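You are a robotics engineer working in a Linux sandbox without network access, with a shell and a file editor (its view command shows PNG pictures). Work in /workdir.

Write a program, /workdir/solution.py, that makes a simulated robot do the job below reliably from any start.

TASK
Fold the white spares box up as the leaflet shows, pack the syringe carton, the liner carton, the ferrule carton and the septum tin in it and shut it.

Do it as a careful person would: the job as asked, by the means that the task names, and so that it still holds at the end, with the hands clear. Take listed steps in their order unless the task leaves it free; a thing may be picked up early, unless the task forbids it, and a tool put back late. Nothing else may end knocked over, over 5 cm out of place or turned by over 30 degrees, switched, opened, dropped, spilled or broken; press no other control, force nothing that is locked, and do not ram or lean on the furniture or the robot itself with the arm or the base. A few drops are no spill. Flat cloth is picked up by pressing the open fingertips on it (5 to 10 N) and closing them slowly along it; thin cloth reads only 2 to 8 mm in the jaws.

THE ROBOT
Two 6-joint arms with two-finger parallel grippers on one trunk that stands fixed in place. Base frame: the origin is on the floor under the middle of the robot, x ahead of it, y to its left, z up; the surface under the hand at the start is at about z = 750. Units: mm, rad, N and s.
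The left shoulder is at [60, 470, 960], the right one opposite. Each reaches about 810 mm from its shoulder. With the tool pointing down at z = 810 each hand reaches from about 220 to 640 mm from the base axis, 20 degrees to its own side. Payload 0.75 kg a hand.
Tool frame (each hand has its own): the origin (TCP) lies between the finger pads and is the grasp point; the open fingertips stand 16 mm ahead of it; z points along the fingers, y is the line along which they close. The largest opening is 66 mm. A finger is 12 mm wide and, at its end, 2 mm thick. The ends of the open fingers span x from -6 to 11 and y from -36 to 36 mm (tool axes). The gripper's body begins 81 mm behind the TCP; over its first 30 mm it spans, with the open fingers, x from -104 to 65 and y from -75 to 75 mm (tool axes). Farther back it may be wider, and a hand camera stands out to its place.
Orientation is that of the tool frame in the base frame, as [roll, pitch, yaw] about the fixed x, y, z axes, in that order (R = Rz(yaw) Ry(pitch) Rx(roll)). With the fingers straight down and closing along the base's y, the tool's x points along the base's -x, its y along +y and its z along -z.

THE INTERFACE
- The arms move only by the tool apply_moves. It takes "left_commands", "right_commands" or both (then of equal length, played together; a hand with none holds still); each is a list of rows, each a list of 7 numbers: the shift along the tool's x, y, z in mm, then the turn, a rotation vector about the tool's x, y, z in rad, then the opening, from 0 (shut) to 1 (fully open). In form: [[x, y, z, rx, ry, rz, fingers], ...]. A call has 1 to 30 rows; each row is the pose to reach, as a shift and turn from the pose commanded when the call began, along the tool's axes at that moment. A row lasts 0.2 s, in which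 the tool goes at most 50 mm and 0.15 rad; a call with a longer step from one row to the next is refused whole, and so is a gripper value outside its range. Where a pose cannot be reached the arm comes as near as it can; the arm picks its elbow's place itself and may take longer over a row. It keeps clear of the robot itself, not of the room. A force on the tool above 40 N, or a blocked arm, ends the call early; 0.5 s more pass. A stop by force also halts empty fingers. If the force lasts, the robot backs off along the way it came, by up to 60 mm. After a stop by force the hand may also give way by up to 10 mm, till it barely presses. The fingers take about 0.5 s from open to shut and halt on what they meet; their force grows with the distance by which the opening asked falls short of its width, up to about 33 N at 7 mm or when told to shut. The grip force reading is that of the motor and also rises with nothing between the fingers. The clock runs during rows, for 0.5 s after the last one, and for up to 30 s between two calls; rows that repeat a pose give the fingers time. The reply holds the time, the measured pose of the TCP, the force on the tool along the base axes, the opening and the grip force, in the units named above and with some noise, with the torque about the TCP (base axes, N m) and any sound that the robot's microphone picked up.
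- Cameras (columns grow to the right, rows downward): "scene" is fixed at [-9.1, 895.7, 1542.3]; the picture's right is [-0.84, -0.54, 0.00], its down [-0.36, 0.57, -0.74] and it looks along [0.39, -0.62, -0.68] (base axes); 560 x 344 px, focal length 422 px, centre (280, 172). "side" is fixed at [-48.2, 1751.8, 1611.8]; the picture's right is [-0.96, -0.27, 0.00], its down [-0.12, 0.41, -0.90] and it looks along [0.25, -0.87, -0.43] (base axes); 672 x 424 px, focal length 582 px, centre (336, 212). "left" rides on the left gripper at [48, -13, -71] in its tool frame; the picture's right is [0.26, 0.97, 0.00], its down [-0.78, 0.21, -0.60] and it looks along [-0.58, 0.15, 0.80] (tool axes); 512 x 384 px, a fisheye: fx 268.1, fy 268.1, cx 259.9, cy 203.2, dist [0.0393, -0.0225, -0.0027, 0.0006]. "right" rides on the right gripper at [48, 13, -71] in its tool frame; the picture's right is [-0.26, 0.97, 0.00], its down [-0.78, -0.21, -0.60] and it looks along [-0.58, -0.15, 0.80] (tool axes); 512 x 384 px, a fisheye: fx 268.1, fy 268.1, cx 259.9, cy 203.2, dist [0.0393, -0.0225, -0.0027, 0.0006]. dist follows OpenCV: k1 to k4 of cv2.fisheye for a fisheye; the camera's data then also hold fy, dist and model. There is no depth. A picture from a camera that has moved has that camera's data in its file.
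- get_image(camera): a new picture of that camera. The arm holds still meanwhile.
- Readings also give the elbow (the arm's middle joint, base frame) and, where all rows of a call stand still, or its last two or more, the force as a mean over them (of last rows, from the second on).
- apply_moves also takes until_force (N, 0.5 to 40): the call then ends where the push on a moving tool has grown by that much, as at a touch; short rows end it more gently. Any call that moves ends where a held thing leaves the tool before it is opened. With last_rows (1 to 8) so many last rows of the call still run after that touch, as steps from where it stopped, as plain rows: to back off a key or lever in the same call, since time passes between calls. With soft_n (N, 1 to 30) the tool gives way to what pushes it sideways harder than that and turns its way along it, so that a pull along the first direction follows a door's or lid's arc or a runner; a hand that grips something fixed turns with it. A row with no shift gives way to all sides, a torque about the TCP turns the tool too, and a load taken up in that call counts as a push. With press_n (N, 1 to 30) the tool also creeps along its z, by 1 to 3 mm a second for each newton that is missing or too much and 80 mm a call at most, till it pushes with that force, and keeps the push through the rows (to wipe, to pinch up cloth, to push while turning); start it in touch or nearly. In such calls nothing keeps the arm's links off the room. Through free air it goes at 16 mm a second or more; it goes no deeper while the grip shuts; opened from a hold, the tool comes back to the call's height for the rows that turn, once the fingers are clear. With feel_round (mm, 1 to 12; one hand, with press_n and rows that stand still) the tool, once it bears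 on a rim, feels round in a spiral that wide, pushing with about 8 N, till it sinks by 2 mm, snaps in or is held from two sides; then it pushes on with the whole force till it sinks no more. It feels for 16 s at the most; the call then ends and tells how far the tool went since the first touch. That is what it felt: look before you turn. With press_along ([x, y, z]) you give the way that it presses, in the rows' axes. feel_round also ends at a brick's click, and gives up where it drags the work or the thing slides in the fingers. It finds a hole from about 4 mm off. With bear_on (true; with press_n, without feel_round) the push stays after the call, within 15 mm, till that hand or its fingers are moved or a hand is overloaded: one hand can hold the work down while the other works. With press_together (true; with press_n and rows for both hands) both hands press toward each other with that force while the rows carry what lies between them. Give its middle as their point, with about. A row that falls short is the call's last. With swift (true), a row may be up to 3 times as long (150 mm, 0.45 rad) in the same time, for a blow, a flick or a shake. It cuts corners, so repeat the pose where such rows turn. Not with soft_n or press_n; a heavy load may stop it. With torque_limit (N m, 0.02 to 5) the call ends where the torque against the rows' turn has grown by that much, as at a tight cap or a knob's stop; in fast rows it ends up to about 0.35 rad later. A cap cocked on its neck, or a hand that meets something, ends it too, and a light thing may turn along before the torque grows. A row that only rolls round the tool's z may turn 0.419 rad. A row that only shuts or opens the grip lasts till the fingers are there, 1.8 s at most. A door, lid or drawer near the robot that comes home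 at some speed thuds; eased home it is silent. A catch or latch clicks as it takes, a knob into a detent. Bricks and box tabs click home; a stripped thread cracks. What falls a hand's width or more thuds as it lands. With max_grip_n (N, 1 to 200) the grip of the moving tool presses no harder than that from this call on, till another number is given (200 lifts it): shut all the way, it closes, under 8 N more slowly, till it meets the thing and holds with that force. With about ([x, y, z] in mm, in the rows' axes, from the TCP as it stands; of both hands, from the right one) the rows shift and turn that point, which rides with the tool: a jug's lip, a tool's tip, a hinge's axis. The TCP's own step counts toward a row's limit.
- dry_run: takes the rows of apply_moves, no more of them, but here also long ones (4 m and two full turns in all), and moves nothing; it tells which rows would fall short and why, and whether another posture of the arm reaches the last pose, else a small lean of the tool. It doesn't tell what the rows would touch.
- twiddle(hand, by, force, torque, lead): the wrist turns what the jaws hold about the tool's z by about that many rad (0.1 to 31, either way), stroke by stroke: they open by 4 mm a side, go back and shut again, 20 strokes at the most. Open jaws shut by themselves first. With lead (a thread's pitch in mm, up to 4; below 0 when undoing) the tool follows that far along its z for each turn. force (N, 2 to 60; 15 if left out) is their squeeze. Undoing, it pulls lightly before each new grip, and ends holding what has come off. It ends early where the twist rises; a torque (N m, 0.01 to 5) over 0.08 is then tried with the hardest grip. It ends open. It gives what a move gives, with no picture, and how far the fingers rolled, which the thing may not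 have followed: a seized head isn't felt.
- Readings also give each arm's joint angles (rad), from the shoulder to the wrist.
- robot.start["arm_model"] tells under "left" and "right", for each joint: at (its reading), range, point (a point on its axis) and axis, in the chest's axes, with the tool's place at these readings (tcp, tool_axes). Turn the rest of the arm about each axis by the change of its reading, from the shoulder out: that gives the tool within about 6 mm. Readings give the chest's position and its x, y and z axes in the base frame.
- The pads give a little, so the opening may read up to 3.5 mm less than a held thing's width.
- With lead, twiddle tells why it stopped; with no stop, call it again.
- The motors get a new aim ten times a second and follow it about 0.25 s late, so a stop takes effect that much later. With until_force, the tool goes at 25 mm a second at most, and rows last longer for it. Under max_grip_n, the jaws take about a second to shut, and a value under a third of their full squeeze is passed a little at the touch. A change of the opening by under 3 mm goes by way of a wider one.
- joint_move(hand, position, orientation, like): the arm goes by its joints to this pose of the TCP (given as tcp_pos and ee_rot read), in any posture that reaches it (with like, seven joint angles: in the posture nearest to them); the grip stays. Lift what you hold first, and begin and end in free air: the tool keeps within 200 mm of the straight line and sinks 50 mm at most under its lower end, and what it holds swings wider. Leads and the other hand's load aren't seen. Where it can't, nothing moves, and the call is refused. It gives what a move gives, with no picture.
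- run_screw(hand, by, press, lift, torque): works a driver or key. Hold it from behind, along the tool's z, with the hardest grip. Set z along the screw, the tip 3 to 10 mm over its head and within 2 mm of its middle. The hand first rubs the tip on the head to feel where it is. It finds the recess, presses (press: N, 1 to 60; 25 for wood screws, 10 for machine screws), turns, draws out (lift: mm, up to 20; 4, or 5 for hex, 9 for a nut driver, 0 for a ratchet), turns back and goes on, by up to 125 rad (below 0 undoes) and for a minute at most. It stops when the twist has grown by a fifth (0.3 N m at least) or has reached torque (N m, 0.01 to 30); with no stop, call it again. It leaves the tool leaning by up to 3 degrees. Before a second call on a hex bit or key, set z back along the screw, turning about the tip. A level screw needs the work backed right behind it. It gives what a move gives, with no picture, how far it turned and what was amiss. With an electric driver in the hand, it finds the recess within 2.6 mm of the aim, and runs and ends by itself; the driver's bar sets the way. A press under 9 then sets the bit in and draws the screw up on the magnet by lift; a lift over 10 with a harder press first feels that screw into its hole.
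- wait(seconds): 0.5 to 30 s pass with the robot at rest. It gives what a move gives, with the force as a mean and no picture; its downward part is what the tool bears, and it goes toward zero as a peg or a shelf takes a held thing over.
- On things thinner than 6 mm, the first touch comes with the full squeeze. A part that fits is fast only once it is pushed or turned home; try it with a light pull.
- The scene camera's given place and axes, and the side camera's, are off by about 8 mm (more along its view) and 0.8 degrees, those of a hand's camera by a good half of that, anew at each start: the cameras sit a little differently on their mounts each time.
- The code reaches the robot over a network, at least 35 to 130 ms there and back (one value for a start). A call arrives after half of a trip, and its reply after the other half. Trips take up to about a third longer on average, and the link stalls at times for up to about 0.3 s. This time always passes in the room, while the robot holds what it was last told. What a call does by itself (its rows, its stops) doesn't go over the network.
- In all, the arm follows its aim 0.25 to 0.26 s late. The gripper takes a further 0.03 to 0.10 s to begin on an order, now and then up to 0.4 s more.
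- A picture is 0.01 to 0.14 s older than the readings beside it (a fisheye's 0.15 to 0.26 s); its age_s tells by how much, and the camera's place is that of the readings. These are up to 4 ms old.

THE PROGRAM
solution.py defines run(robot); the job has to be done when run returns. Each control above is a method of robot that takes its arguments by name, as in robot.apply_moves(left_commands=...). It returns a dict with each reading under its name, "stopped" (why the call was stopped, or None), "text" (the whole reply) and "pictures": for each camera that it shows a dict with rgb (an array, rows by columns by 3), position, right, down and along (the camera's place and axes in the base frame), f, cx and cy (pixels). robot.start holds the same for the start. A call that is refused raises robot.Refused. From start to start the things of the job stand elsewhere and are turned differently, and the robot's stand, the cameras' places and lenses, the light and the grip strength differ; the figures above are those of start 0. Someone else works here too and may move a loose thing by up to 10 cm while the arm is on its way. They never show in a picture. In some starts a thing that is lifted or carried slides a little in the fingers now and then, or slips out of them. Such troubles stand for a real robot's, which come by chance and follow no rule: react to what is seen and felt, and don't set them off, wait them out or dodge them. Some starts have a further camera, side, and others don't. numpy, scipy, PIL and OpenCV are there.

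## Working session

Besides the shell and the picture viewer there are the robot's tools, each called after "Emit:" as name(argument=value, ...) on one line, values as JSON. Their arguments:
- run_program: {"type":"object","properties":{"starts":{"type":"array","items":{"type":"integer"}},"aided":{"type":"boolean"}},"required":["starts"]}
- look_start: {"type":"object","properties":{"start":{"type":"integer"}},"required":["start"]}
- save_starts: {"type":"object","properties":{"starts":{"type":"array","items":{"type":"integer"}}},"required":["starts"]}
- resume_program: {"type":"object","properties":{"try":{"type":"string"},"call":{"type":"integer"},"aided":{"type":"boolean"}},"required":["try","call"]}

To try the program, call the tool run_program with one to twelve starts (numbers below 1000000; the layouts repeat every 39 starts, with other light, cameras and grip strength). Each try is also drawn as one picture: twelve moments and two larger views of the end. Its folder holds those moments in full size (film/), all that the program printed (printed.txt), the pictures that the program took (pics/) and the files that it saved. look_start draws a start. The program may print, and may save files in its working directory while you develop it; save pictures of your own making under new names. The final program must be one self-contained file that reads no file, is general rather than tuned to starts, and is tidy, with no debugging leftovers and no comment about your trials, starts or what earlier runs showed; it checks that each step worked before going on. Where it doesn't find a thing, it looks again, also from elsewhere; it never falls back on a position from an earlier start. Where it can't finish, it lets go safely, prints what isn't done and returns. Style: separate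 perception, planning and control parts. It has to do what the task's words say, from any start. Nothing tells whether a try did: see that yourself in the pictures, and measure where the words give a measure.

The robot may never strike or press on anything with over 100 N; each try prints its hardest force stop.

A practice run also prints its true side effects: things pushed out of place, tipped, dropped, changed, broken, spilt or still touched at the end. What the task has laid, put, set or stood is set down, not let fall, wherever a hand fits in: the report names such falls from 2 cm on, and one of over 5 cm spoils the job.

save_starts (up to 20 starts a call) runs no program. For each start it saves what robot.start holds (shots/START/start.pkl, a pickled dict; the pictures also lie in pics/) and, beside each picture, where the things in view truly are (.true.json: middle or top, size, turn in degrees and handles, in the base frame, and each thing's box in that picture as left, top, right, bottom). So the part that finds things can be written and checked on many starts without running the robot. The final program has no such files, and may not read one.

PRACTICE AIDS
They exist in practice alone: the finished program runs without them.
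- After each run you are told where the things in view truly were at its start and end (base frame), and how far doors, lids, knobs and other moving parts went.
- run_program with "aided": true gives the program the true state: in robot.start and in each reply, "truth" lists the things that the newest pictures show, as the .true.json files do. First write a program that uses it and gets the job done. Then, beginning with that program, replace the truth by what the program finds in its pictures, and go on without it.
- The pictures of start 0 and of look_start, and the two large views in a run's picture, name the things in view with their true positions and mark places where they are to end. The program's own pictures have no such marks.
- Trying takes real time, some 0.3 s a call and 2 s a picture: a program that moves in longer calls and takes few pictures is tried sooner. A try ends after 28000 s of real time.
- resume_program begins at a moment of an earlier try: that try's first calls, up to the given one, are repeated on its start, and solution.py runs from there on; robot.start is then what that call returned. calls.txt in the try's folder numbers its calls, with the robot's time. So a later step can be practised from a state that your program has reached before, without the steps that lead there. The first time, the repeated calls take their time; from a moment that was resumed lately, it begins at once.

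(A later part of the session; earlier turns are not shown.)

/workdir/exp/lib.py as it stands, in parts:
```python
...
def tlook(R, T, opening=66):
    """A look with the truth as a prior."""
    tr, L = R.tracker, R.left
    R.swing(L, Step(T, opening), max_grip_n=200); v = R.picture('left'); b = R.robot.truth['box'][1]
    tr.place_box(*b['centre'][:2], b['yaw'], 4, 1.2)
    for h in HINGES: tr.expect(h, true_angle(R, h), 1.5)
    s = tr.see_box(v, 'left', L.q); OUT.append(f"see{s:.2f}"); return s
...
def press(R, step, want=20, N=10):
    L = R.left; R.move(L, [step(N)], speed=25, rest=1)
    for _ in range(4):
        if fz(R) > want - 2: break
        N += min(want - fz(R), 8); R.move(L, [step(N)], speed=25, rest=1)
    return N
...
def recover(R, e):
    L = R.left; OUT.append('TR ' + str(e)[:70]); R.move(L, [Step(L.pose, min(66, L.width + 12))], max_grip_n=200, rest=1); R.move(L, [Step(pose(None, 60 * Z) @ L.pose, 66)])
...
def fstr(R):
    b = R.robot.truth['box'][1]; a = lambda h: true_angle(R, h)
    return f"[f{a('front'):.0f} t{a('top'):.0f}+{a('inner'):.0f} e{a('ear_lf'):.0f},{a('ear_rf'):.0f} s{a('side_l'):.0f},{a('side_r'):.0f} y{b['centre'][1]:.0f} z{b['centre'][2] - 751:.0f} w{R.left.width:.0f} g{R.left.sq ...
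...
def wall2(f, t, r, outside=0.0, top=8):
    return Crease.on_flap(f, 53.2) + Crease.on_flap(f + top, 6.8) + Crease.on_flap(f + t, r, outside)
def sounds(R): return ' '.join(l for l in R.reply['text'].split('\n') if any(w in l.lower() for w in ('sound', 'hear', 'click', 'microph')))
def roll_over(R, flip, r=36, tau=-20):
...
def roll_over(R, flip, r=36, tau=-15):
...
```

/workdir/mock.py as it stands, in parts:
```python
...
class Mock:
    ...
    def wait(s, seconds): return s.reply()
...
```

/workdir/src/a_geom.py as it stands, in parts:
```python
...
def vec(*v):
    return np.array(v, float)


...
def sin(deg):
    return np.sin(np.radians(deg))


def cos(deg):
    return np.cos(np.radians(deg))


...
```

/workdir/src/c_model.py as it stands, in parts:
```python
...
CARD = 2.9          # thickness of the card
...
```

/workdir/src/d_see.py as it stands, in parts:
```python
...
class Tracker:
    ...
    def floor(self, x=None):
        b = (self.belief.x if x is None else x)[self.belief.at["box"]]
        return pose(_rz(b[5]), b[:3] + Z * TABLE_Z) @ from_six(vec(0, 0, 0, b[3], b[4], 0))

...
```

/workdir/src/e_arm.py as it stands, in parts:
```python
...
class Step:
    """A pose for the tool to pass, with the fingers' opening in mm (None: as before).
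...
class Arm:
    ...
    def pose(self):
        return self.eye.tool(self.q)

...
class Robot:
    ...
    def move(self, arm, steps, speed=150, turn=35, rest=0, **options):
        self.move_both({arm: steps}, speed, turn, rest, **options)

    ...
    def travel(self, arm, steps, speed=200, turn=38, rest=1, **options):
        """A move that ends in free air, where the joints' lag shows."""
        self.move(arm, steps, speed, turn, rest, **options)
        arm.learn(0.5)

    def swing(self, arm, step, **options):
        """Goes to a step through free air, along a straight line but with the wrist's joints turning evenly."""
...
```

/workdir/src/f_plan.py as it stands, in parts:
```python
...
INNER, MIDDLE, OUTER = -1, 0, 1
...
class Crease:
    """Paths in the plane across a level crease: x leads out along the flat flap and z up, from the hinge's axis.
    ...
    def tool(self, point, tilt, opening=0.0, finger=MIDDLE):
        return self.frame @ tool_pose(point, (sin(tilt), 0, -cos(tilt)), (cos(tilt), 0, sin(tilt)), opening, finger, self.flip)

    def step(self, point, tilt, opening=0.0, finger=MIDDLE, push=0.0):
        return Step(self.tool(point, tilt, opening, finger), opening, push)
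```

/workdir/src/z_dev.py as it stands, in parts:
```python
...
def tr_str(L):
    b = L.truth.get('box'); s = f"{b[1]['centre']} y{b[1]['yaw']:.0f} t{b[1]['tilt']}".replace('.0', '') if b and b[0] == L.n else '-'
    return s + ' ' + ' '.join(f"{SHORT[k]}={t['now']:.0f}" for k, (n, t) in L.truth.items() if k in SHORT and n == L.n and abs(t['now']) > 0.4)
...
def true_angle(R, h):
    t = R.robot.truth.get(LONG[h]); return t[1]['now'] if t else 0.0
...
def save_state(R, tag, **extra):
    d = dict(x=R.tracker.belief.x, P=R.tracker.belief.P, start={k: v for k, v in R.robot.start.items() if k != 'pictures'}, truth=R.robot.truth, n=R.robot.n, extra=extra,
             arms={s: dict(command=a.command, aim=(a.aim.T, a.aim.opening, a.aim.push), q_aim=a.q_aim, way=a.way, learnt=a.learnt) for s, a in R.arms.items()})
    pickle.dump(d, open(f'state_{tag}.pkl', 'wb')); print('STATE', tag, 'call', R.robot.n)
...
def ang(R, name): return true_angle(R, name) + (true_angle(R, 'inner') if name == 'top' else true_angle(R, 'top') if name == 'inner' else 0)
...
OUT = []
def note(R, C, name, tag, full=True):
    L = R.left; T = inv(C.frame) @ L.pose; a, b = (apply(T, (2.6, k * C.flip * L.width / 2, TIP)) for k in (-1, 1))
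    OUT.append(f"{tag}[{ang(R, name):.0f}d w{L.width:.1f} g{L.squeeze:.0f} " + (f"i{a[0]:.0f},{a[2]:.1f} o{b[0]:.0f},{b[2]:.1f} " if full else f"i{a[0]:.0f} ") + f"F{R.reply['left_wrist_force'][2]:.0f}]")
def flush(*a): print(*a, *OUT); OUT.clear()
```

```bash
cd /workdir; cat $(ls -d runs/* | tail -1)/more.txt
```

```text
[f21 t2+80 e84,84 s84,84 y326 z1 w2 g33 F4] 36,89[f28 t2+93 e84,84 s84,84 y329 z5 w2 g33 F3] 51,89[f30 t3+101 e84,84 s84,84 y336 z10 w2 g33 F5] 65,87[f33 t4+109 e84,84 s84,84 y345 z12 w2 g33 F4] 79,73[f33 t4+109 e84,84 s84,84 y358 z14 w2 g33 F-11] 93,59[f33 t4+108 e84,84 s84,84 y372 z14 w2 g33 F-10] [f33 t4+108 e84,84 s84,84 y372 z16 w2 g33 F-10] [f29 t3+91 e84,84 s84,84 y339 z11 w2 g33 F-8] [f23 t1+80 e84,84 s84,84 y339 z0 w24 g0 F-7]
[385, 339, 751] y2 t0 side_l=84 front=23 ear_lf=84 top=1 inner=80 ear_lb=77 side_r=84 ear_rb=83 ear_rf=84 see0.93
STATE c call 340
[f23 t1+80 e84,84 s84,84 y339 z0 w66 g0 F5] 23,81[f23 t1+80 e84,84 s84,84 y339 z0 w66 g0 F5] 23,96[f21 t2+84 e84,84 s84,84 y348 z1 w66 g0 F-4] 26,102[f21 t2+84 e84,84 s84,84 y355 z0 w66 g0 F-5] 56,108[f23 t2+86 e84,84 s84,84 y385 z0 w66 g0 F-4] 90,112[f22 t2+88 e84,84 s84,84 y423 z0 w66 g0 F-5] 90,125[f21 t2+83 e84,84 s84,84 y424 z1 w66 g0 F4] 90,135[f20 t2+80 e84,84 s84,84 y425 z1 w66 g0 F3]
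135/30[f20 t2+80 e84,84 s84,84 y425 z1 w29 g0 F-6] 150/22[f20 t2+80 e84,84 s84,84 y425 z1 w22 g0 F-6] 165/13[f20 t2+80 e84,84 s84,84 y425 z1 w13 g0 F-6] [f20 t2+80 e84,84 s84,84 y425 z1 w0 g25 F-5] [f20 t2+80 e84,84 s84,84 y425 z1 w0 g25 F2] [f21 t2+82 e84,84 s84,84 y426 z0 w25 g0 F2] [f21 t2+80 e84,84 s84,84 y427 z0 w25 g0 F-8]
[382, 427, 751] y2 t0 side_l=84 front=21 ear_lf=84 top=2 inner=80 side_r=84 ear_rf=84 see0.95
STATE d call 358
```

```bash
cd /workdir; cat >> exp/lib.py <<'EOF'
def clamp2(R, flip, N=20, force=9, roll=46, hold=10, want=18, d=4, along=0):
    L = R.left; tr = R.tracker; C = Crease(tr.floor(), 'front', flip, along); f0 = true_angle(R, 'front'); a = ang(R, 'inner')
    roll = min(roll, 94 - f0); xk = 60 * cos(f0) + 1.5; P = vec(-d, 0, CARD / 2); w = min(66, xk + d + 8)
    xe = 60 * cos(f0) + 50 * cos(f0 + a); top = 60 * sin(f0) + 50 * sin(f0 + a); x1 = max(xe + 8, xk + 8) - 66
    R.swing(L, C.step((min(x1, xe - 10), 0, top + 15), 0, 66, INNER))
    R.travel(L, [C.step((min(x1, xe - 10), 0, top - 15), 0, 66, INNER), C.step((-d, 0, 25), 1, 66, INNER), C.step(P + 7 * Z, 1, w, INNER)], speed=80); OUT.append(fstr(R))
    N = press(R, lambda N: C.step(P, 1, w, INNER, N), want, N); note(R, C, 'front', f'N{N:.0f}')
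    R.move(L, [Step(C.tool(P, 1, xk + d, INNER), 0, N)], rest=4, max_grip_n=force); OUT.append(fstr(R))
    w = L.width + 1
    for part in np.array_split(np.linspace(1, roll, 7)[1:], 2):
        R.move(L, [Step(C.tool(P, r, w - r / 15, INNER), 0, N * (1 - r / 120)) for r in part], turn=25, speed=30, rest=1); OUT.append(f"{part[-1]:.0f}" + fstr(R))
    R.robot.wait(seconds=hold); OUT.append(fstr(R))
    R.move(L, [Step(C.tool(P, r, w, INNER), 0, N * 0.5) for r in (roll * 0.6, roll * 0.3)], turn=30); OUT.append(fstr(R))
    R.move(L, [Step(C.tool(P + 4 * Z, roll * 0.3, 66, INNER), 66)], speed=30, rest=1, max_grip_n=200)
    R.move(L, [C.step(P + vec(-14, 0, 30), 10, 66, INNER), C.step(P + vec(-14, 0, 110), 5, 66, INNER)]); OUT.append(fstr(R))
EOF
cat > exp/e22.py <<'EOF'
RESUME = '/workdir/runs/031_start0/state_b.pkl'
def experiment(R):
    tr, L = R.tracker, R.left; flip = R.extra['flip']
    for k in range(4):
        try: clamp2(R, flip)
        except Trouble as e: recover(R, e)
        flush(); tlook(R, Crease(tr.floor(), 'front', flip).tool((20, 0, 140), 0)); flush(tr_str(R.robot))
        if true_angle(R, 'front') > 46: break
    save_state(R, 'c', flip=flip)
    try: roll_over(R, flip)
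    except Trouble as e: recover(R, e); flush()
    tlook(R, Crease(tr.floor(), 'front', flip).tool((0, 0, 140), 0)); flush(tr_str(R.robot)); save_state(R, 'd', flip=flip)
EOF
./mk e22
```

```text
ok
```

Emit:
resume_program(try="031_start0", call=326, aided=true)

```text
start 0: the program ran to its end; ended at 680 s after 41 calls; force stops 1, the hardest at 46 N; side effects: none; picture: runs/034_start0/film.png
truly, at the start (base frame, mm): white spares box middle [412.0, 257.0, 751.0], turned 0.0 degrees; syringe carton middle [466.0, -183.0, 764.0], turned -121.0 degrees; white spares box inside top [412.0, 259.0, 753.0], turned 0.0 degrees; liner carton middle [404.0, -131.0, 763.0], turned -126.0 degrees; ferrule carton middle [351.0, -59.0, 763.0], turned -119.0 degrees; septum tin middle [304.0, -132.0, 764.0], turned -123.0 degrees; grey picking tray middle [392.0, -135.0, 756.0], turned -123.0 degrees; white spares box left side middle [294.0, 257.0, 751.0], turned to 0.0 degrees (shut 90.0, open 0.0); white spares box front wall middle [413.0, 149.0, 751.0], turned to -0.0 degrees (shut 90.0, open 0.0); white spares box left front ear middle [295.0, 149.0, 751.0], turned to -0.0 degrees (shut 90.0, open 0.0); white spares box wall top middle [413.0, 119.0, 751.0], turned to -0.0 degrees (shut 90.0, open 0.0); white spares box inner wall middle [413.0, 90.0, 751.0], turned to -0.0 degrees (shut 90.0, open 0.0); white spares box back wall middle [412.0, 366.0, 751.0], turned to -0.0 degrees (shut 90.0, open 0.0); white spares box left back ear middle [294.0, 364.0, 751.0], turned to 0.0 degrees (shut 90.0, open 0.0); headspace cap middle [605.0, -64.0, 821.0], turned -90.0 degrees; white spares box right side middle [530.0, 258.0, 751.0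], turned to 0.0 degrees (shut 90.0, open 0.0)
truly, at the end (base frame, mm): white spares box middle [395.0, 309.0, 751.0], turned 3.0 degrees; syringe carton middle [466.0, -183.0, 764.0], turned -121.0 degrees; white spares box inside top [395.0, 311.0, 753.0], turned 3.0 degrees; liner carton middle [404.0, -131.0, 763.0], turned -126.0 degrees; ferrule carton middle [351.0, -59.0, 763.0], turned -119.0 degrees; septum tin middle [304.0, -132.0, 764.0], turned -123.0 degrees; white spares box inner wall middle [400.0, 222.0, 820.0], turned to 80.0 degrees (shut 90.0, open 0.0); white spares box wall top middle [401.0, 202.0, 802.0], turned to 1.5 degrees (shut 90.0, open 0.0); white spares box front wall middle [400.0, 215.0, 775.0], turned to 62.9 degrees (shut 90.0, open 0.0); white spares box left front ear middle [334.0, 227.0, 781.0], turned to 88.3 degrees (shut 90.0, open 0.0); white spares box right front ear middle [464.0, 233.0, 781.0], turned to 88.3 degrees (shut 90.0, open 0.0); white spares box left side middle [301.0, 304.0, 778.0], turned to 84.1 degrees (shut 90.0, open 0.0); white spares box right side middle [489.0, 314.0, 778.0], turned to 84.8 degrees (shut 90.0, open 0.0); white spares box left back ear middle [325.0, 391.0, 781.0], turned to 76.6 degrees (shut 90.0, open 0.0); white spares box right back ear middle [456.0, 394.0, 781.0], turned to 83.4 degrees (shut 90.0, open 0.0); white spares box back wall middle [390.0, 417.0, 751.0], turned to 0.0 degrees (shut 90.0, open 0.0)
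truly, parts that move: white spares box left side turns from 90 (shut) to 0 (open) degrees: 0 at the start, 0 to 84.3 on the way, 84.1 at the end; white spares box front wall turns from 90 (shut) to 0 (open) degrees: -0 at the start, -0 to 108.3 on the way, 62.9 at the end; white spares box left front ear turns from 90 (shut) to 0 (open) degrees: -0 at the start, -0 to 150.2 on the way, 88.3 at the end; white spares box wall top turns from 90 (shut) to 0 (open) degrees: -0 at the start, -4.4 to 5.1 on the way, 1.5 at the end; white spares box inner wall turns from 90 (shut) to 0 (open) degrees: -0 at the start, -0 to 99.8 on the way, 80 at the end; white spares box back wall turns from 90 (shut) to 0 (open) degrees: -0 at the start, -0 to 1.5 on the way, 0 at the end; white spares box left back ear turns from 90 (shut) to 0 (open) degrees: 0 at the start, 0 to 76.6 on the way, 76.6 at the end; white spares box right side turns from 90 (shut) to 0 (open) degrees: 0 at the start, 0 to 84.8 on the way, 84.8 at the end
```

```bash
cd /workdir; cat $(ls -d runs/* | tail -1)/more.txt
```

```text
[f22 t1+80 e84,84 s84,84 y324 z1 w65 g0 F4] N20[22d w65.4 g1 i-6,-0.2 o60,0.6 F20] [f23 t1+79 e84,84 s84,84 y324 z0 w59 g8 F19] 24[f46 t1+79 e84,84 s84,84 y327 z0 w53 g10 F13] 46[f71 t2+79 e86,86 s83,83 y325 z0 w48 g6 F7] [f71 t2+79 e86,86 s83,83 y325 z0 w48 g6 F7] [f41 t2+79 e86,86 s83,83 y325 z1 w43 g6 F8] [f39 t1+79 e86,86 s83,83 y324 z0 w66 g0 F-9]
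[383, 324, 751] y2 t0 side_l=83 front=39 ear_lf=86 top=1 inner=79 ear_lb=77 side_r=83 ear_rb=83 ear_rf=86 see0.90
[f39 t1+79 e86,86 s83,83 y324 z0 w60 g0 F5] N20[39d w60.1 g0 i-7,0.1 o53,0.8 F21] [f49 t1+79 e86,86 s83,83 y323 z0 w43 g6 F24] 24[f85 t-0+72 e89,89 s83,83 y321 z0 w25 g3 F11] 46[f106 t5+66 e150,150 s67,67 y319 z3 w24 g7 F7] [f108 t3+64 e147,147 s62,62 y319 z2 w24 g7 F7] [f78 t0+66 e88,88 s70,70 y317 z1 w22 g6 F6] [f63 t0+67 e88,88 s70,70 y319 z0 w66 g0 F-8]
[385, 319, 751] y3 t0 side_l=70 front=63 ear_lf=88 inner=67 ear_lb=77 side_r=70 ear_rb=83 ear_rf=88 see0.91
STATE c call 350
[f63 t0+67 e88,88 s70,70 y319 z0 w66 g0 F5] 63,67[f63 t0+67 e88,88 s70,70 y319 z0 w66 g0 F6] 63,82[f62 t0+78 e88,88 s70,70 y319 z0 w66 g0 F-1] 66,102[f65 t2+94 e90,90 s70,70 y319 z0 w66 g0 F9] 76,108[f74 t2+94 e104,104 s71,71 y319 z0 w66 g0 F4] 90,112[f88 t2+93 e128,128 s78,78 y317 z0 w66 g0 F6] 90,125[f94 t3+92 e139,139 s84,84 y312 z0 w66 g0 F22] 90,135[f94 t3+92 e139,139 s84,84 y309 z0 w66 g0 F28]
135/30[f94 t-2+97 e138,139 s84,84 y303 z0 w34 g16 F13] 150/22[f94 t-4+100 e138,139 s84,84 y303 z0 w32 g33 F26] 165/13[f94 t-2+98 e138,139 s84,84 y303 z0 w32 g33 F36] TR stopped in row 2 (left hand): the force on the tool passed its limit a
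[395, 309, 751] y3 t0 side_l=84 front=63 ear_lf=88 top=2 inner=80 ear_lb=77 side_r=85 ear_rb=83 ear_rf=88 see0.89
STATE d call 367
```

```bash
cd /workdir; cat > exp/e23.py <<'EOF'
RESUME = '/workdir/runs/031_start0/state_b.pkl'
def experiment(R):
    tr, L = R.tracker, R.left; flip = R.extra['flip']
    for roll in (46, 24):
        try: clamp2(R, flip, roll=roll)
        except Trouble as e: recover(R, e)
        flush(); tlook(R, Crease(tr.floor(), 'front', flip).tool((20, 0, 140), 0)); flush(tr_str(R.robot))
    save_state(R, 'c', flip=flip)
    try: roll_over(R, flip)
    except Trouble as e: recover(R, e); flush()
    tlook(R, Crease(tr.floor(), 'front', flip).tool((0, 0, 140), 0)); flush(tr_str(R.robot)); save_state(R, 'd', flip=flip)
EOF
./mk e23
```

```text
ok
```

Emit:
resume_program(try="031_start0", call=326, aided=true)

```text
start 0: the program ran to its end; ended at 681 s after 42 calls; force stops 0; side effects: none; picture: runs/035_start0/film.png
truly, at the start (base frame, mm): white spares box middle [412.0, 257.0, 751.0], turned 0.0 degrees; syringe carton middle [466.0, -183.0, 764.0], turned -121.0 degrees; white spares box inside top [412.0, 259.0, 753.0], turned 0.0 degrees; liner carton middle [404.0, -131.0, 763.0], turned -126.0 degrees; ferrule carton middle [351.0, -59.0, 763.0], turned -119.0 degrees; septum tin middle [304.0, -132.0, 764.0], turned -123.0 degrees; grey picking tray middle [392.0, -135.0, 756.0], turned -123.0 degrees; white spares box left side middle [294.0, 257.0, 751.0], turned to 0.0 degrees (shut 90.0, open 0.0); white spares box front wall middle [413.0, 149.0, 751.0], turned to -0.0 degrees (shut 90.0, open 0.0); white spares box left front ear middle [295.0, 149.0, 751.0], turned to -0.0 degrees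 (shut 90.0, open 0.0); white spares box wall top middle [413.0, 119.0, 751.0], turned to -0.0 degrees (shut 90.0, open 0.0); white spares box inner wall middle [413.0, 90.0, 751.0], turned to -0.0 degrees (shut 90.0, open 0.0); white spares box back wall middle [412.0, 366.0, 751.0], turned to -0.0 degrees (shut 90.0, open 0.0); white spares box left back ear middle [294.0, 364.0, 751.0], turned to 0.0 degrees (shut 90.0, open 0.0); headspace cap middle [605.0, -64.0, 821.0], turned -90.0 degrees; white spares box right side middle [530.0, 258.0, 751.0], turned to 0.0 degrees (shut 90.0, open 0.0)
truly, at the end (base frame, mm): white spares box middle [386.0, 312.0, 752.0], turned 3.0 degrees; syringe carton middle [466.0, -183.0, 764.0], turned -121.0 degrees; white spares box inside top [386.0, 314.0, 753.0], turned 3.0 degrees; liner carton middle [404.0, -131.0, 763.0], turned -126.0 degrees; ferrule carton middle [351.0, -59.0, 763.0], turned -119.0 degrees; septum tin middle [304.0, -132.0, 764.0], turned -123.0 degrees; white spares box inner wall middle [391.0, 217.0, 814.0], turned to 81.4 degrees (shut 90.0, open 0.0); white spares box wall top middle [392.0, 197.0, 796.0], turned to 12.1 degrees (shut 90.0, open 0.0); white spares box front wall middle [391.0, 214.0, 772.0], turned to 51.8 degrees (shut 90.0, open 0.0); white spares box right front ear middle [454.0, 236.0, 780.0], turned to 87.1 degrees (shut 90.0, open 0.0); white spares box left front ear middle [326.0, 230.0, 780.0], turned to 87.0 degrees (shut 90.0, open 0.0); white spares box right side middle [479.0, 317.0, 778.0], turned to 86.6 degrees (shut 90.0, open 0.0); white spares box left side middle [293.0, 308.0, 778.0], turned to 86.6 degrees (shut 90.0, open 0.0); white spares box right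 back ear middle [447.0, 397.0, 780.0], turned to 83.3 degrees (shut 90.0, open 0.0); white spares box left back ear middle [318.0, 395.0, 780.0], turned to 76.6 degrees (shut 90.0, open 0.0); white spares box back wall middle [381.0, 421.0, 752.0], turned to -0.0 degrees (shut 90.0, open 0.0)
truly, parts that move: white spares box left side turns from 90 (shut) to 0 (open) degrees: 0 at the start, 0 to 91.3 on the way, 86.6 at the end; white spares box front wall turns from 90 (shut) to 0 (open) degrees: -0 at the start, -0 to 90.6 on the way, 51.8 at the end; white spares box left front ear turns from 90 (shut) to 0 (open) degrees: -0 at the start, -0 to 101.5 on the way, 87 at the end; white spares box wall top turns from 90 (shut) to 0 (open) degrees: -0 at the start, -2.1 to 32.7 on the way, 12.1 at the end; white spares box inner wall turns from 90 (shut) to 0 (open) degrees: -0 at the start, -0 to 140.3 on the way, 81.4 at the end; white spares box back wall turns from 90 (shut) to 0 (open) degrees: -0 at the start, -0.1 to 1.9 on the way, -0 at the end; white spares box left back ear turns from 90 (shut) to 0 (open) degrees: 0 at the start, 0 to 76.6 on the way, 76.6 at the end; white spares box right side turns from 90 (shut) to 0 (open) degrees: 0 at the start, 0 to 91.3 on the way, 86.6 at the end
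```

```bash
cd /workdir; cat $(ls -d runs/* | tail -1)/more.txt
```

```text
[f22 t1+80 e84,84 s84,84 y324 z1 w65 g0 F4] N20[22d w65.3 g0 i-6,-0.1 o59,0.7 F18] [f23 t1+79 e84,84 s84,84 y324 z0 w60 g9 F19] 24[f46 t1+79 e84,84 s84,84 y326 z0 w53 g9 F13] 46[f70 t2+79 e86,86 s83,83 y325 z0 w48 g8 F9] [f70 t2+79 e86,86 s83,83 y325 z0 w48 g8 F9] [f40 t2+79 e86,86 s83,83 y325 z1 w44 g6 F10] [f39 t1+79 e86,86 s83,83 y324 z1 w66 g0 F-8]
[383, 324, 752] y2 t0 side_l=83 front=39 ear_lf=86 top=1 inner=79 ear_lb=77 side_r=83 ear_rb=83 ear_rf=86 see0.89
[f39 t1+79 e86,86 s83,83 y324 z1 w60 g0 F5] N20[39d w59.7 g0 i-7,-0.6 o53,0.1 F21] [f49 t1+79 e86,86 s83,83 y323 z0 w44 g4 F22] 12[f73 t1+79 e87,87 s83,83 y321 z0 w31 g3 F15] 24[f89 t0+67 e90,90 s83,83 y319 z0 w24 g8 F11] [f89 t0+67 e90,90 s83,83 y319 z0 w24 g8 F11] [f70 t0+68 e87,87 s83,83 y319 z1 w23 g7 F5] [f51 t0+68 e87,87 s83,83 y318 z0 w66 g0 F-8]
[384, 318, 751] y3 t0 side_l=83 front=51 ear_lf=87 inner=68 ear_lb=77 side_r=83 ear_rb=83 ear_rf=87 see0.91
STATE c call 350
[f51 t0+68 e87,87 s83,83 y318 z0 w66 g0 F5] 51,68[f51 t0+69 e87,87 s83,83 y318 z0 w66 g0 F6] 51,84[f50 t1+79 e87,87 s83,83 y318 z1 w66 g0 F-5] 54,102[f52 t2+94 e87,87 s83,83 y319 z0 w66 g0 F-3] 70,108[f63 t3+102 e87,87 s83,83 y322 z0 w66 g0 F-4] 90,112[f78 t4+107 e102,102 s86,86 y322 z0 w66 g1 F3] 90,125[f81 t5+116 e96,96 s91,91 y322 z0 w66 g0 F6] 90,135[f81 t5+119 e91,91 s91,91 y321 z0 w66 g2 F13]
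135/30[f82 t-0+126 e90,90 s91,91 y317 z1 w33 g17 F-3] 150/22[f84 t-2+129 e89,89 s91,91 y316 z0 w32 g28 F7] 165/13[f90 t12+140 e90,90 s91,91 y313 z1 w16 g15 F2] [f91 t24+136 e90,90 s91,91 y313 z0 w14 g27 F9] [f91 t33+132 e90,90 s91,91 y313 z0 w12 g22 F18] [f89 t20+130 e90,90 s90,90 y310 z0 w25 g2 F6] [f88 t18+124 e89,89 s89,89 y304 z53 w25 g3 F-8]
[386, 312, 752] y3 t0 side_l=87 front=52 ear_lf=87 top=12 inner=81 ear_lb=77 side_r=87 ear_rb=83 ear_rf=87 see0.89
STATE d call 368
```

```bash
cd /workdir; cat >> exp/lib.py <<'EOF'
def roll_over(R, flip, r=36, tau=-15, force=9):
    L = R.left; C = Crease(R.tracker.floor(), 'front', flip); f0, t0 = true_angle(R, 'front'), ang(R, 'inner')
    at = lambda f, t, out=CARD / 2 + 0.5, tau=tau: C.step(wall2(f, t, r, out), tau, 66, INNER)
    R.swing(L, Step(pose(None, 40 * Z) @ at(f0, t0).T, 66)); R.travel(L, [Step(pose(None, 10 * Z) @ at(f0, t0).T, 66)], speed=60); OUT.append(fstr(R))
    for part in (((f0, t0), (f0, t0 + 15), (f0 + 3, 100)), (((f0 + 90) / 2, 102), (92, 104)), ((92, 115),), ((92, 125),), ((92, 135),)):
        R.move(L, [at(f, t) for f, t in part], speed=50); OUT.append(f"{part[-1]}" + fstr(R))
    flush()
    for t, ta in ((135, -8), (150, -4), (160, 0)):
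        I = wall2(90, t, r, CARD / 2); w = (CARD / 2 - I[0]) / cos(ta)
        R.move(L, [C.step(I, ta, w, INNER)], speed=40, rest=1); OUT.append(f"{t:.0f}/{w:.0f}" + fstr(R))
    R.move(L, [Step(C.tool((-5, 0, 28), 0), 0)], speed=40, rest=5, max_grip_n=force); OUT.append(fstr(R) + sounds(R))
    for z, N in ((24, 8), (19, 14), (14, 18), (9, 20)):
        R.move(L, [Step(C.tool((-3.4, 0, z), 0), 0, N)], speed=25, rest=2); note(R, C, 'front', z); OUT.append(fstr(R) + sounds(R))
    R.move(L, [Step(C.tool((-3.4, 0, 12), 0), 0, 5)], speed=25, rest=3, max_grip_n=200); OUT.append(fstr(R) + sounds(R))
    R.move(L, [Step(C.tool((-3.4, 0, 14), 0), 66)], speed=40, rest=3); OUT.append(fstr(R))
    R.move(L, [Step(C.tool((-3.4, 0, 100), 0), 66)]); OUT.append(fstr(R)); flush()
EOF
cat > exp/e24.py <<'EOF'
RESUME = '/workdir/runs/035_start0/state_c.pkl'
def experiment(R):
    tr, L = R.tracker, R.left; flip = R.extra['flip']
    try: roll_over(R, flip)
    except Trouble as e: recover(R, e); flush()
    tlook(R, Crease(tr.floor(), 'front', flip).tool((0, 0, 140), 0)); flush(tr_str(R.robot)); save_state(R, 'd', flip=flip)
EOF
./mk e24
```

```text
ok
```

Emit:
resume_program(try="035_start0", call=350, aided=true)

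```text
start 0: the program ran to its end; ended at 684 s after 20 calls; force stops 0; side effects: none; picture: runs/036_start0/film.png
truly, at the start (base frame, mm): white spares box middle [412.0, 257.0, 751.0], turned 0.0 degrees; syringe carton middle [466.0, -183.0, 764.0], turned -121.0 degrees; white spares box inside top [412.0, 259.0, 753.0], turned 0.0 degrees; liner carton middle [404.0, -131.0, 763.0], turned -126.0 degrees; ferrule carton middle [351.0, -59.0, 763.0], turned -119.0 degrees; septum tin middle [304.0, -132.0, 764.0], turned -123.0 degrees; grey picking tray middle [392.0, -135.0, 756.0], turned -123.0 degrees; white spares box left side middle [294.0, 257.0, 751.0], turned to 0.0 degrees (shut 90.0, open 0.0); white spares box front wall middle [413.0, 149.0, 751.0], turned to -0.0 degrees (shut 90.0, open 0.0); white spares box left front ear middle [295.0, 149.0, 751.0], turned to -0.0 degrees (shut 90.0, open 0.0); white spares box wall top middle [413.0, 119.0, 751.0], turned to -0.0 degrees (shut 90.0, open 0.0); white spares box inner wall middle [413.0, 90.0, 751.0], turned to -0.0 degrees (shut 90.0, open 0.0); white spares box back wall middle [412.0, 366.0, 751.0], turned to -0.0 degrees (shut 90.0, open 0.0); white spares box left back ear middle [294.0, 364.0, 751.0], turned to 0.0 degrees (shut 90.0, open 0.0); headspace cap middle [605.0, -64.0, 821.0], turned -90.0 degrees; white spares box right side middle [530.0, 258.0, 751.0], turned to 0.0 degrees (shut 90.0, open 0.0)
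truly, at the end (base frame, mm): white spares box middle [385.0, 320.0, 751.0], turned 4.0 degrees; syringe carton middle [466.0, -183.0, 764.0], turned -121.0 degrees; white spares box inside top [384.0, 322.0, 753.0], turned 4.0 degrees; liner carton middle [404.0, -131.0, 763.0], turned -126.0 degrees; ferrule carton middle [351.0, -59.0, 763.0], turned -119.0 degrees; septum tin middle [304.0, -132.0, 764.0], turned -123.0 degrees; white spares box inner wall middle [391.0, 229.0, 809.0], turned to 82.4 degrees (shut 90.0, open 0.0); white spares box wall top middle [392.0, 205.0, 797.0], turned to 24.8 degrees (shut 90.0, open 0.0); white spares box front wall middle [391.0, 222.0, 773.0], turned to 52.2 degrees (shut 90.0, open 0.0); white spares box right front ear middle [454.0, 245.0, 780.0], turned to 86.9 degrees (shut 90.0, open 0.0); white spares box left front ear middle [326.0, 236.0, 780.0], turned to 86.9 degrees (shut 90.0, open 0.0); white spares box right side middle [477.0, 326.0, 778.0], turned to 86.4 degrees (shut 90.0, open 0.0); white spares box left side middle [292.0, 314.0, 778.0], turned to 86.5 degrees (shut 90.0, open 0.0); white spares box right back ear middle [443.0, 406.0, 780.0], turned to 83.4 degrees (shut 90.0, open 0.0); white spares box left back ear middle [314.0, 400.0, 780.0], turned to 76.6 degrees (shut 90.0, open 0.0); white spares box back wall middle [377.0, 428.0, 752.0], turned to 0.0 degrees (shut 90.0, open 0.0)
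truly, parts that move: white spares box left side turns from 90 (shut) to 0 (open) degrees: 0 at the start, 0 to 91.6 on the way, 86.5 at the end; white spares box front wall turns from 90 (shut) to 0 (open) degrees: -0 at the start, -0 to 90.6 on the way, 52.2 at the end; white spares box left front ear turns from 90 (shut) to 0 (open) degrees: -0 at the start, -0 to 98.1 on the way, 86.9 at the end; white spares box wall top turns from 90 (shut) to 0 (open) degrees: -0 at the start, -3.7 to 56.8 on the way, 24.8 at the end; white spares box inner wall turns from 90 (shut) to 0 (open) degrees: -0 at the start, -0 to 140.4 on the way, 82.4 at the end; white spares box back wall turns from 90 (shut) to 0 (open) degrees: -0 at the start, -1 to 0.1 on the way, 0 at the end; white spares box left back ear turns from 90 (shut) to 0 (open) degrees: 0 at the start, 0 to 76.6 on the way, 76.6 at the end; white spares box right side turns from 90 (shut) to 0 (open) degrees: 0 at the start, 0 to 91.7 on the way, 86.4 at the end
```

```bash
cd /workdir; cat $(ls -d runs/* | tail -1)/more.txt
```

```text
[f51 t0+68 e87,87 s83,83 y318 z0 w66 g0 F5] (53.9, 100)[f52 t2+95 e87,87 s83,83 y318 z0 w66 g0 F-4] (92, 104)[f77 t4+104 e97,98 s84,84 y326 z0 w66 g0 F-2] (92, 115)[f78 t4+105 e98,98 s85,85 y324 z0 w66 g2 F13] (92, 125)[f79 t5+115 e93,93 s90,90 y323 z0 w66 g0 F6] (92, 135)[f78 t5+117 e90,90 s90,90 y320 z0 w66 g2 F13]
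135/29[f82 t-2+126 e92,92 s92,92 y316 z0 w34 g14 F1] 150/22[f84 t-4+131 e92,92 s92,92 y316 z0 w31 g27 F8] 160/16[f90 t10+140 e90,90 s91,91 y317 z1 w17 g4 F5] [f90 t11+140 e90,90 s91,91 y315 z1 w17 g9 F-2] 24[90d w16.2 g7 i-10,31.4 o6,31.6 F17] [f90 t18+138 e90,90 s91,91 y313 z0 w16 g7 F17] 19[91d w16.5 g8 i-10,26.3 o7,26.5 F19] [f91 t26+135 e90,90 s91,91 y312 z0 w16 g8 F19] 14[91d w16.7 g8 i-10,18.8 o7,19.1 F16] [f91 t33+132 e90,90 s91,91 y312 z0 w17 g8 F16] 9[91d w16.5 g8 i-10,12.0 o7,12.2 F14] [f91 t39+129 e90,90 s91,91 y313 z0 w16 g8 F14] [f91 t57+122 e90,90 s92,92 y320 z1 w8 g31 F3] [f57 t25+83 e87,87 s87,87 y317 z0 w66 g0 F-8] [f52 t25+82 e87,87 s86,86 y320 z0 w66 g0 F-8]
[385, 320, 751] y4 t0 side_l=86 front=52 ear_lf=87 top=25 inner=82 ear_lb=77 side_r=86 ear_rb=83 ear_rf=87 see0.92
STATE d call 370
```

```bash
cd /workdir; cat >> exp/lib.py <<'EOF'
def roll_over(R, flip, r=36, tau=-15, force=8):
    L = R.left; C = Crease(R.tracker.floor(), 'front', flip); f0, t0 = true_angle(R, 'front'), ang(R, 'inner')
    at = lambda f, t, out=CARD / 2 + 0.5, tau=tau: C.step(wall2(f, t, r, out), tau, 66, INNER)
    R.swing(L, Step(pose(None, 40 * Z) @ at(f0, t0).T, 66)); R.travel(L, [Step(pose(None, 10 * Z) @ at(f0, t0).T, 66)], speed=60); OUT.append(fstr(R))
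    for part in (((f0, t0), (f0, t0 + 15), (f0 + 3, 100)), (((f0 + 90) / 2, 102), (92, 104)), ((92, 115), (92, 125), (92, 132))):
        R.move(L, [at(f, t) for f, t in part], speed=50); OUT.append(f"{part[-1]}" + fstr(R))
    flush()
    steps = []
    for t, ta in ((135, -8), (150, -4), (160, 0)):
        I = wall2(90, t, r, CARD / 2); w = (CARD / 2 - I[0]) / cos(ta); steps.append(C.step(I, ta, w, INNER))
    R.move(L, steps, speed=30, rest=1); OUT.append(fstr(R))
    z = 30
    for z1 in (20, 8):
        R.move(L, [Step(C.tool((-3.4, 0, z), 0), 0, 4)], speed=40, rest=3, max_grip_n=200); OUT.append('hard' + fstr(R) + sounds(R))
        R.move(L, [Step(C.tool((-3.4, 0, z), 0), 0, 4)], speed=40, rest=3, max_grip_n=force); OUT.append('soft' + fstr(R) + sounds(R))
        for z in (z - 5, z1):
            R.move(L, [Step(C.tool((-3.4, 0, z), 0), 0, 18)], speed=25, rest=2); note(R, C, 'front', z); OUT.append(fstr(R) + sounds(R))
    R.move(L, [Step(C.tool((-3.4, 0, 10), 0), 0, 5)], speed=25, rest=3, max_grip_n=200); OUT.append(fstr(R) + sounds(R))
    R.move(L, [Step(C.tool((-3.4, 0, 14), 0), 66)], speed=40, rest=3); OUT.append(fstr(R))
    R.move(L, [Step(C.tool((-3.4, 0, 100), 0), 66)]); OUT.append(fstr(R)); flush()
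EOF
cat > exp/e24.py <<'EOF'
RESUME = '/workdir/runs/035_start0/state_c.pkl'
def experiment(R):
    tr, L = R.tracker, R.left; flip = R.extra['flip']
    for k in range(3):
        try: roll_over(R, flip)
        except Trouble as e: recover(R, e); flush()
        tlook(R, Crease(tr.floor(), 'front', flip).tool((0, 0, 140), 0)); flush(tr_str(R.robot))
        if true_angle(R, 'front') > 80: break
    save_state(R, 'd', flip=flip)
EOF
./mk e24
```

```text
ok
```

Emit:
resume_program(try="035_start0", call=350, aided=true)

```text
start 0: the program ran to its end; ended at 728 s after 51 calls; force stops 1, the hardest at 49 N; side effects: none; picture: runs/037_start0/film.png
truly, at the start (base frame, mm): white spares box middle [412.0, 257.0, 751.0], turned 0.0 degrees; syringe carton middle [466.0, -183.0, 764.0], turned -121.0 degrees; white spares box inside top [412.0, 259.0, 753.0], turned 0.0 degrees; liner carton middle [404.0, -131.0, 763.0], turned -126.0 degrees; ferrule carton middle [351.0, -59.0, 763.0], turned -119.0 degrees; septum tin middle [304.0, -132.0, 764.0], turned -123.0 degrees; grey picking tray middle [392.0, -135.0, 756.0], turned -123.0 degrees; white spares box left side middle [294.0, 257.0, 751.0], turned to 0.0 degrees (shut 90.0, open 0.0); white spares box front wall middle [413.0, 149.0, 751.0], turned to -0.0 degrees (shut 90.0, open 0.0); white spares box left front ear middle [295.0, 149.0, 751.0], turned to -0.0 degrees (shut 90.0, open 0.0); white spares box wall top middle [413.0, 119.0, 751.0], turned to -0.0 degrees (shut 90.0, open 0.0); white spares box inner wall middle [413.0, 90.0, 751.0], turned to -0.0 degrees (shut 90.0, open 0.0); white spares box back wall middle [412.0, 366.0, 751.0], turned to -0.0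 degrees (shut 90.0, open 0.0); white spares box left back ear middle [294.0, 364.0, 751.0], turned to 0.0 degrees (shut 90.0, open 0.0); headspace cap middle [605.0, -64.0, 821.0], turned -90.0 degrees; white spares box right side middle [530.0, 258.0, 751.0], turned to 0.0 degrees (shut 90.0, open 0.0)
truly, at the end (base frame, mm): white spares box middle [384.0, 342.0, 752.0], turned 5.0 degrees; syringe carton middle [466.0, -183.0, 764.0], turned -121.0 degrees; white spares box inside top [384.0, 344.0, 753.0], turned 5.0 degrees; liner carton middle [404.0, -131.0, 763.0], turned -126.0 degrees; ferrule carton middle [351.0, -59.0, 763.0], turned -119.0 degrees; septum tin middle [304.0, -132.0, 764.0], turned -123.0 degrees; white spares box inner wall middle [393.0, 248.0, 814.0], turned to 77.0 degrees (shut 90.0, open 0.0); white spares box wall top middle [395.0, 227.0, 797.0], turned to 18.0 degrees (shut 90.0, open 0.0); white spares box front wall middle [393.0, 244.0, 773.0], turned to 52.1 degrees (shut 90.0, open 0.0); white spares box left front ear middle [328.0, 257.0, 780.0], turned to 87.0 degrees (shut 90.0, open 0.0); white spares box right front ear middle [455.0, 268.0, 780.0], turned to 87.1 degrees (shut 90.0, open 0.0); white spares box left side middle [291.0, 334.0, 778.0], turned to 86.6 degrees (shut 90.0, open 0.0); white spares box right side middle [477.0, 350.0, 778.0], turned to 86.6 degrees (shut 90.0, open 0.0); white spares box left back ear middle [312.0, 421.0, 780.0], turned to 76.5 degrees (shut 90.0, open 0.0); white spares box right back ear middle [440.0, 429.0, 780.0], turned to 83.3 degrees (shut 90.0, open 0.0); white spares box back wall middle [374.0, 450.0, 752.0], turned to -0.0 degrees (shut 90.0, open 0.0)
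truly, parts that move: white spares box left side turns from 90 (shut) to 0 (open) degrees: 0 at the start, 0 to 92.1 on the way, 86.6 at the end; white spares box front wall turns from 90 (shut) to 0 (open) degrees: -0 at the start, -0 to 90.6 on the way, 52.1 at the end; white spares box left front ear turns from 90 (shut) to 0 (open) degrees: -0 at the start, -0 to 99.8 on the way, 87 at the end; white spares box wall top turns from 90 (shut) to 0 (open) degrees: -0 at the start, -0 to 57.9 on the way, 18 at the end; white spares box inner wall turns from 90 (shut) to 0 (open) degrees: -0 at the start, -0 to 140 on the way, 77 at the end; white spares box back wall turns from 90 (shut) to 0 (open) degrees: -0 at the start, -0.6 to 0.8 on the way, -0 at the end; white spares box left back ear turns from 90 (shut) to 0 (open) degrees: 0 at the start, 0 to 76.6 on the way, 76.5 at the end; white spares box right side turns from 90 (shut) to 0 (open) degrees: 0 at the start, 0 to 91.7 on the way, 86.6 at the end
```

```bash
cd /workdir; cat $(ls -d runs/* | tail -1)/more.txt
```

```text
[f51 t0+68 e87,87 s83,83 y318 z0 w65 g0 F4] (53.9, 100)[f52 t2+95 e87,87 s83,83 y318 z1 w65 g0 F-3] (92, 104)[f78 t4+104 e98,98 s84,84 y326 z0 w65 g0 F-1] (92, 132)[f80 t5+118 e91,91 s91,91 y322 z0 w66 g1 F9]
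[f90 t12+140 e90,90 s91,92 y316 z1 w17 g4 F5] hard[f91 t19+138 e90,90 s91,92 y316 z0 w14 g26 F6] soft[f90 t21+136 e90,90 s91,92 y315 z0 w15 g9 F7] 25[91d w14.8 g9 i-11,29.6 o4,29.7 F19] [f91 t27+134 e90,90 s91,92 y315 z0 w15 g9 F19] 20[91d w14.9 g10 i-11,24.5 o4,24.6 F18] [f91 t34+131 e90,90 s91,92 y315 z0 w15 g10 F18] hard[f91 t48+127 e90,90 s92,92 y317 z0 w10 g24 F10] soft[f90 t50+124 e90,90 s92,92 y317 z0 w11 g8 F11] 15[90d w10.5 g8 i-8,16.3 o2,16.4 F12] [f90 t53+123 e90,90 s92,92 y317 z0 w10 g8 F12] 8[90d w10.1 g7 i-9,8.1 o1,8.1 F11] [f90 t56+122 e90,90 s92,92 y318 z0 w10 g7 F11] [f90 t58+122 e90,90 s92,92 y319 z1 w8 g33 F6] [f58 t29+82 e87,87 s87,87 y316 z1 w66 g0 F-8] [f52 t29+81 e87,87 s86,86 y320 z1 w66 g0 F-8]
[386, 320, 752] y4 t0 side_l=86 front=52 ear_lf=87 top=29 inner=81 ear_lb=77 side_r=86 ear_rb=83 ear_rf=87 see0.91
[f52 t29+81 e87,87 s86,86 y320 z1 w66 g0 F4] (55.2, 100)[f51 t30+82 e87,87 s86,86 y320 z1 w66 g0 F-8] (92, 104)[f52 t30+82 e87,87 s86,86 y326 z0 w66 g0 F-5] (92, 132)[f52 t30+82 e87,87 s86,86 y326 z0 w66 g0 F3]
[f55 t25+94 e99,99 s87,87 y333 z1 w46 g32 F-4] hard[f54 t25+94 e96,96 s87,87 y330 z4 w46 g32 F3] soft[f54 t25+94 e95,96 s87,87 y329 z4 w47 g8 F1] 25[54d w46.6 g7 i-24,23.8 o23,24.1 F8] [f54 t26+92 e95,96 s87,87 y329 z0 w47 g7 F8] 20[44d w44.5 g5 i-28,14.8 o17,14.4 F6] [f44 t29+90 e85,86 s87,87 y341 z1 w44 g5 F6] hard[f44 t29+91 e84,86 s87,87 y342 z0 w43 g30 F4] soft[f44 t29+91 e84,86 s87,87 y342 z1 w44 g8 F2] 15[39d w38.2 g0 i-26,9.1 o12,8.7 F4] [f39 t29+82 e83,86 s87,86 y349 z1 w38 g0 F4] 8[39d w33.0 g8 i-24,7.1 o9,6.7 F16] [f39 t28+74 e83,86 s87,86 y352 z1 w33 g8 F16] [f67 t16+34 e86,87 s84,86 y340 z1 w14 g31 F12] [f52 t23+60 e86,87 s84,86 y340 z1 w66 g0 F-8] [f52 t23+60 e86,87 s84,86 y340 z1 w66 g0 F-7]
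[375, 340, 752] y5 t0 side_l=84 front=52 ear_lf=86 top=23 inner=60 ear_lb=76 side_r=86 ear_rb=83 ear_rf=87 see0.95
[f52 t23+60 e86,87 s84,86 y340 z1 w66 g0 F5] (55.0, 100)[f52 t27+72 e86,87 s84,86 y341 z1 w66 g0 F-4] (92, 104)[f69 t32+83 e100,89 s87,86 y352 z0 w66 g0 F-3] (92, 132)[f69 t28+93 e95,88 s91,90 y347 z0 w66 g0 F21]
[f78 t6+116 e97,94 s92,91 y341 z0 w36 g33 F25] hard[f79 t7+116 e97,91 s92,90 y339 z1 w34 g33 F25] soft[f79 t13+110 e97,91 s92,90 y339 z1 w34 g8 F25] TR stopped in row 4 (left hand): the force on the tool passed its limit a
[384, 342, 752] y5 t0 side_l=87 front=52 ear_lf=87 top=18 inner=77 ear_lb=76 side_r=87 ear_rb=83 ear_rf=87 see0.88
STATE d call 401
```

```bash
cd /workdir; cat >> exp/lib.py <<'EOF'
def roll_in(R, flip, r=36, tau=-15):
    L = R.left; C = Crease(R.tracker.floor(), 'front', flip); f0, t0 = true_angle(R, 'front'), ang(R, 'inner')
    at = lambda f, t, out=CARD / 2 + 0.5, tau=tau: C.step(wall2(f, t, r, out), tau, 66, INNER)
    R.swing(L, Step(pose(None, 40 * Z) @ at(f0, t0).T, 66)); R.travel(L, [Step(pose(None, 10 * Z) @ at(f0, t0).T, 66)], speed=60); OUT.append(fstr(R))
    for part in (((f0, t0), (f0, t0 + 15), (f0 + 3, 100)), (((f0 + 90) / 2, 102), (92, 104)), ((92, 115), (92, 125), (92, 132))):
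        R.move(L, [at(f, t) for f, t in part], speed=50)
    OUT.append(fstr(R)); steps = []
    for t, ta in ((135, -8), (150, -4), (160, 0)):
        I = wall2(90, t, r, CARD / 2); w = (CARD / 2 - I[0]) / cos(ta); steps.append(C.step(I, ta, w, INNER))
    R.move(L, steps, speed=30, rest=1); OUT.append(fstr(R))
    R.move(L, [Step(C.tool((-5, 0, 30), 0), 0)], speed=40, rest=5, max_grip_n=8)
    R.move(L, [Step(C.tool((-3.4, 0, 14), 0), 0, 18)], speed=25, rest=2); OUT.append(fstr(R))
    R.move(L, [Step(C.tool((-3.4, 0, 16), 0), 0, 4)], speed=40, rest=3, max_grip_n=200); OUT.append('hard' + fstr(R) + sounds(R)); flush()
    return C
EOF
cat > exp/e25.py <<'EOF'
RESUME = '/workdir/runs/035_start0/state_c.pkl'
def experiment(R):
    tr, L = R.tracker, R.left; flip = R.extra['flip']
    C = roll_in(R, flip); save_state(R, 'closed', flip=flip)
    for S, N in ((12, 24), (16, 30), (20, 34), (26, 36)):
        try:
            R.move(L, [Step(C.tool((-3.4, 0, 16), 0), 14, 0)], speed=25, rest=3, max_grip_n=200); OUT.append(fstr(R))
            R.move(L, [Step(C.tool((-3.4, 0, 22), 0), 14, 0)], speed=25, rest=1); note(R, C, 'front', 'up'); OUT.append(fstr(R))
            R.move(L, [Step(C.tool((-3.4, 0, 22), 0), 0, 0)], speed=25, rest=4, max_grip_n=S); OUT.append(fstr(R))
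            for z in (19, 14, 9):
                R.move(L, [Step(C.tool((-3.4, 0, z), 0), 0, N)], speed=20, rest=3); note(R, C, 'front', z); OUT.append(fstr(R) + sounds(R))
            R.robot.wait(seconds=5); OUT.append(fstr(R))
        except Trouble as e: OUT.append('TR ' + str(e)[:60] + fstr(R))
        flush(S)
    R.move(L, [Step(C.tool((-3.4, 0, 14), 0), 66)], speed=40, rest=3, max_grip_n=200); OUT.append(fstr(R))
    R.move(L, [Step(C.tool((-3.4, 0, 100), 0), 66)]); OUT.append(fstr(R)); flush()
    tlook(R, Crease(tr.floor(), 'front', flip).tool((0, 0, 140), 0)); flush(tr_str(R.robot))
    save_state(R, 'd', flip=flip)
EOF
./mk e25
```

```text
ok
```

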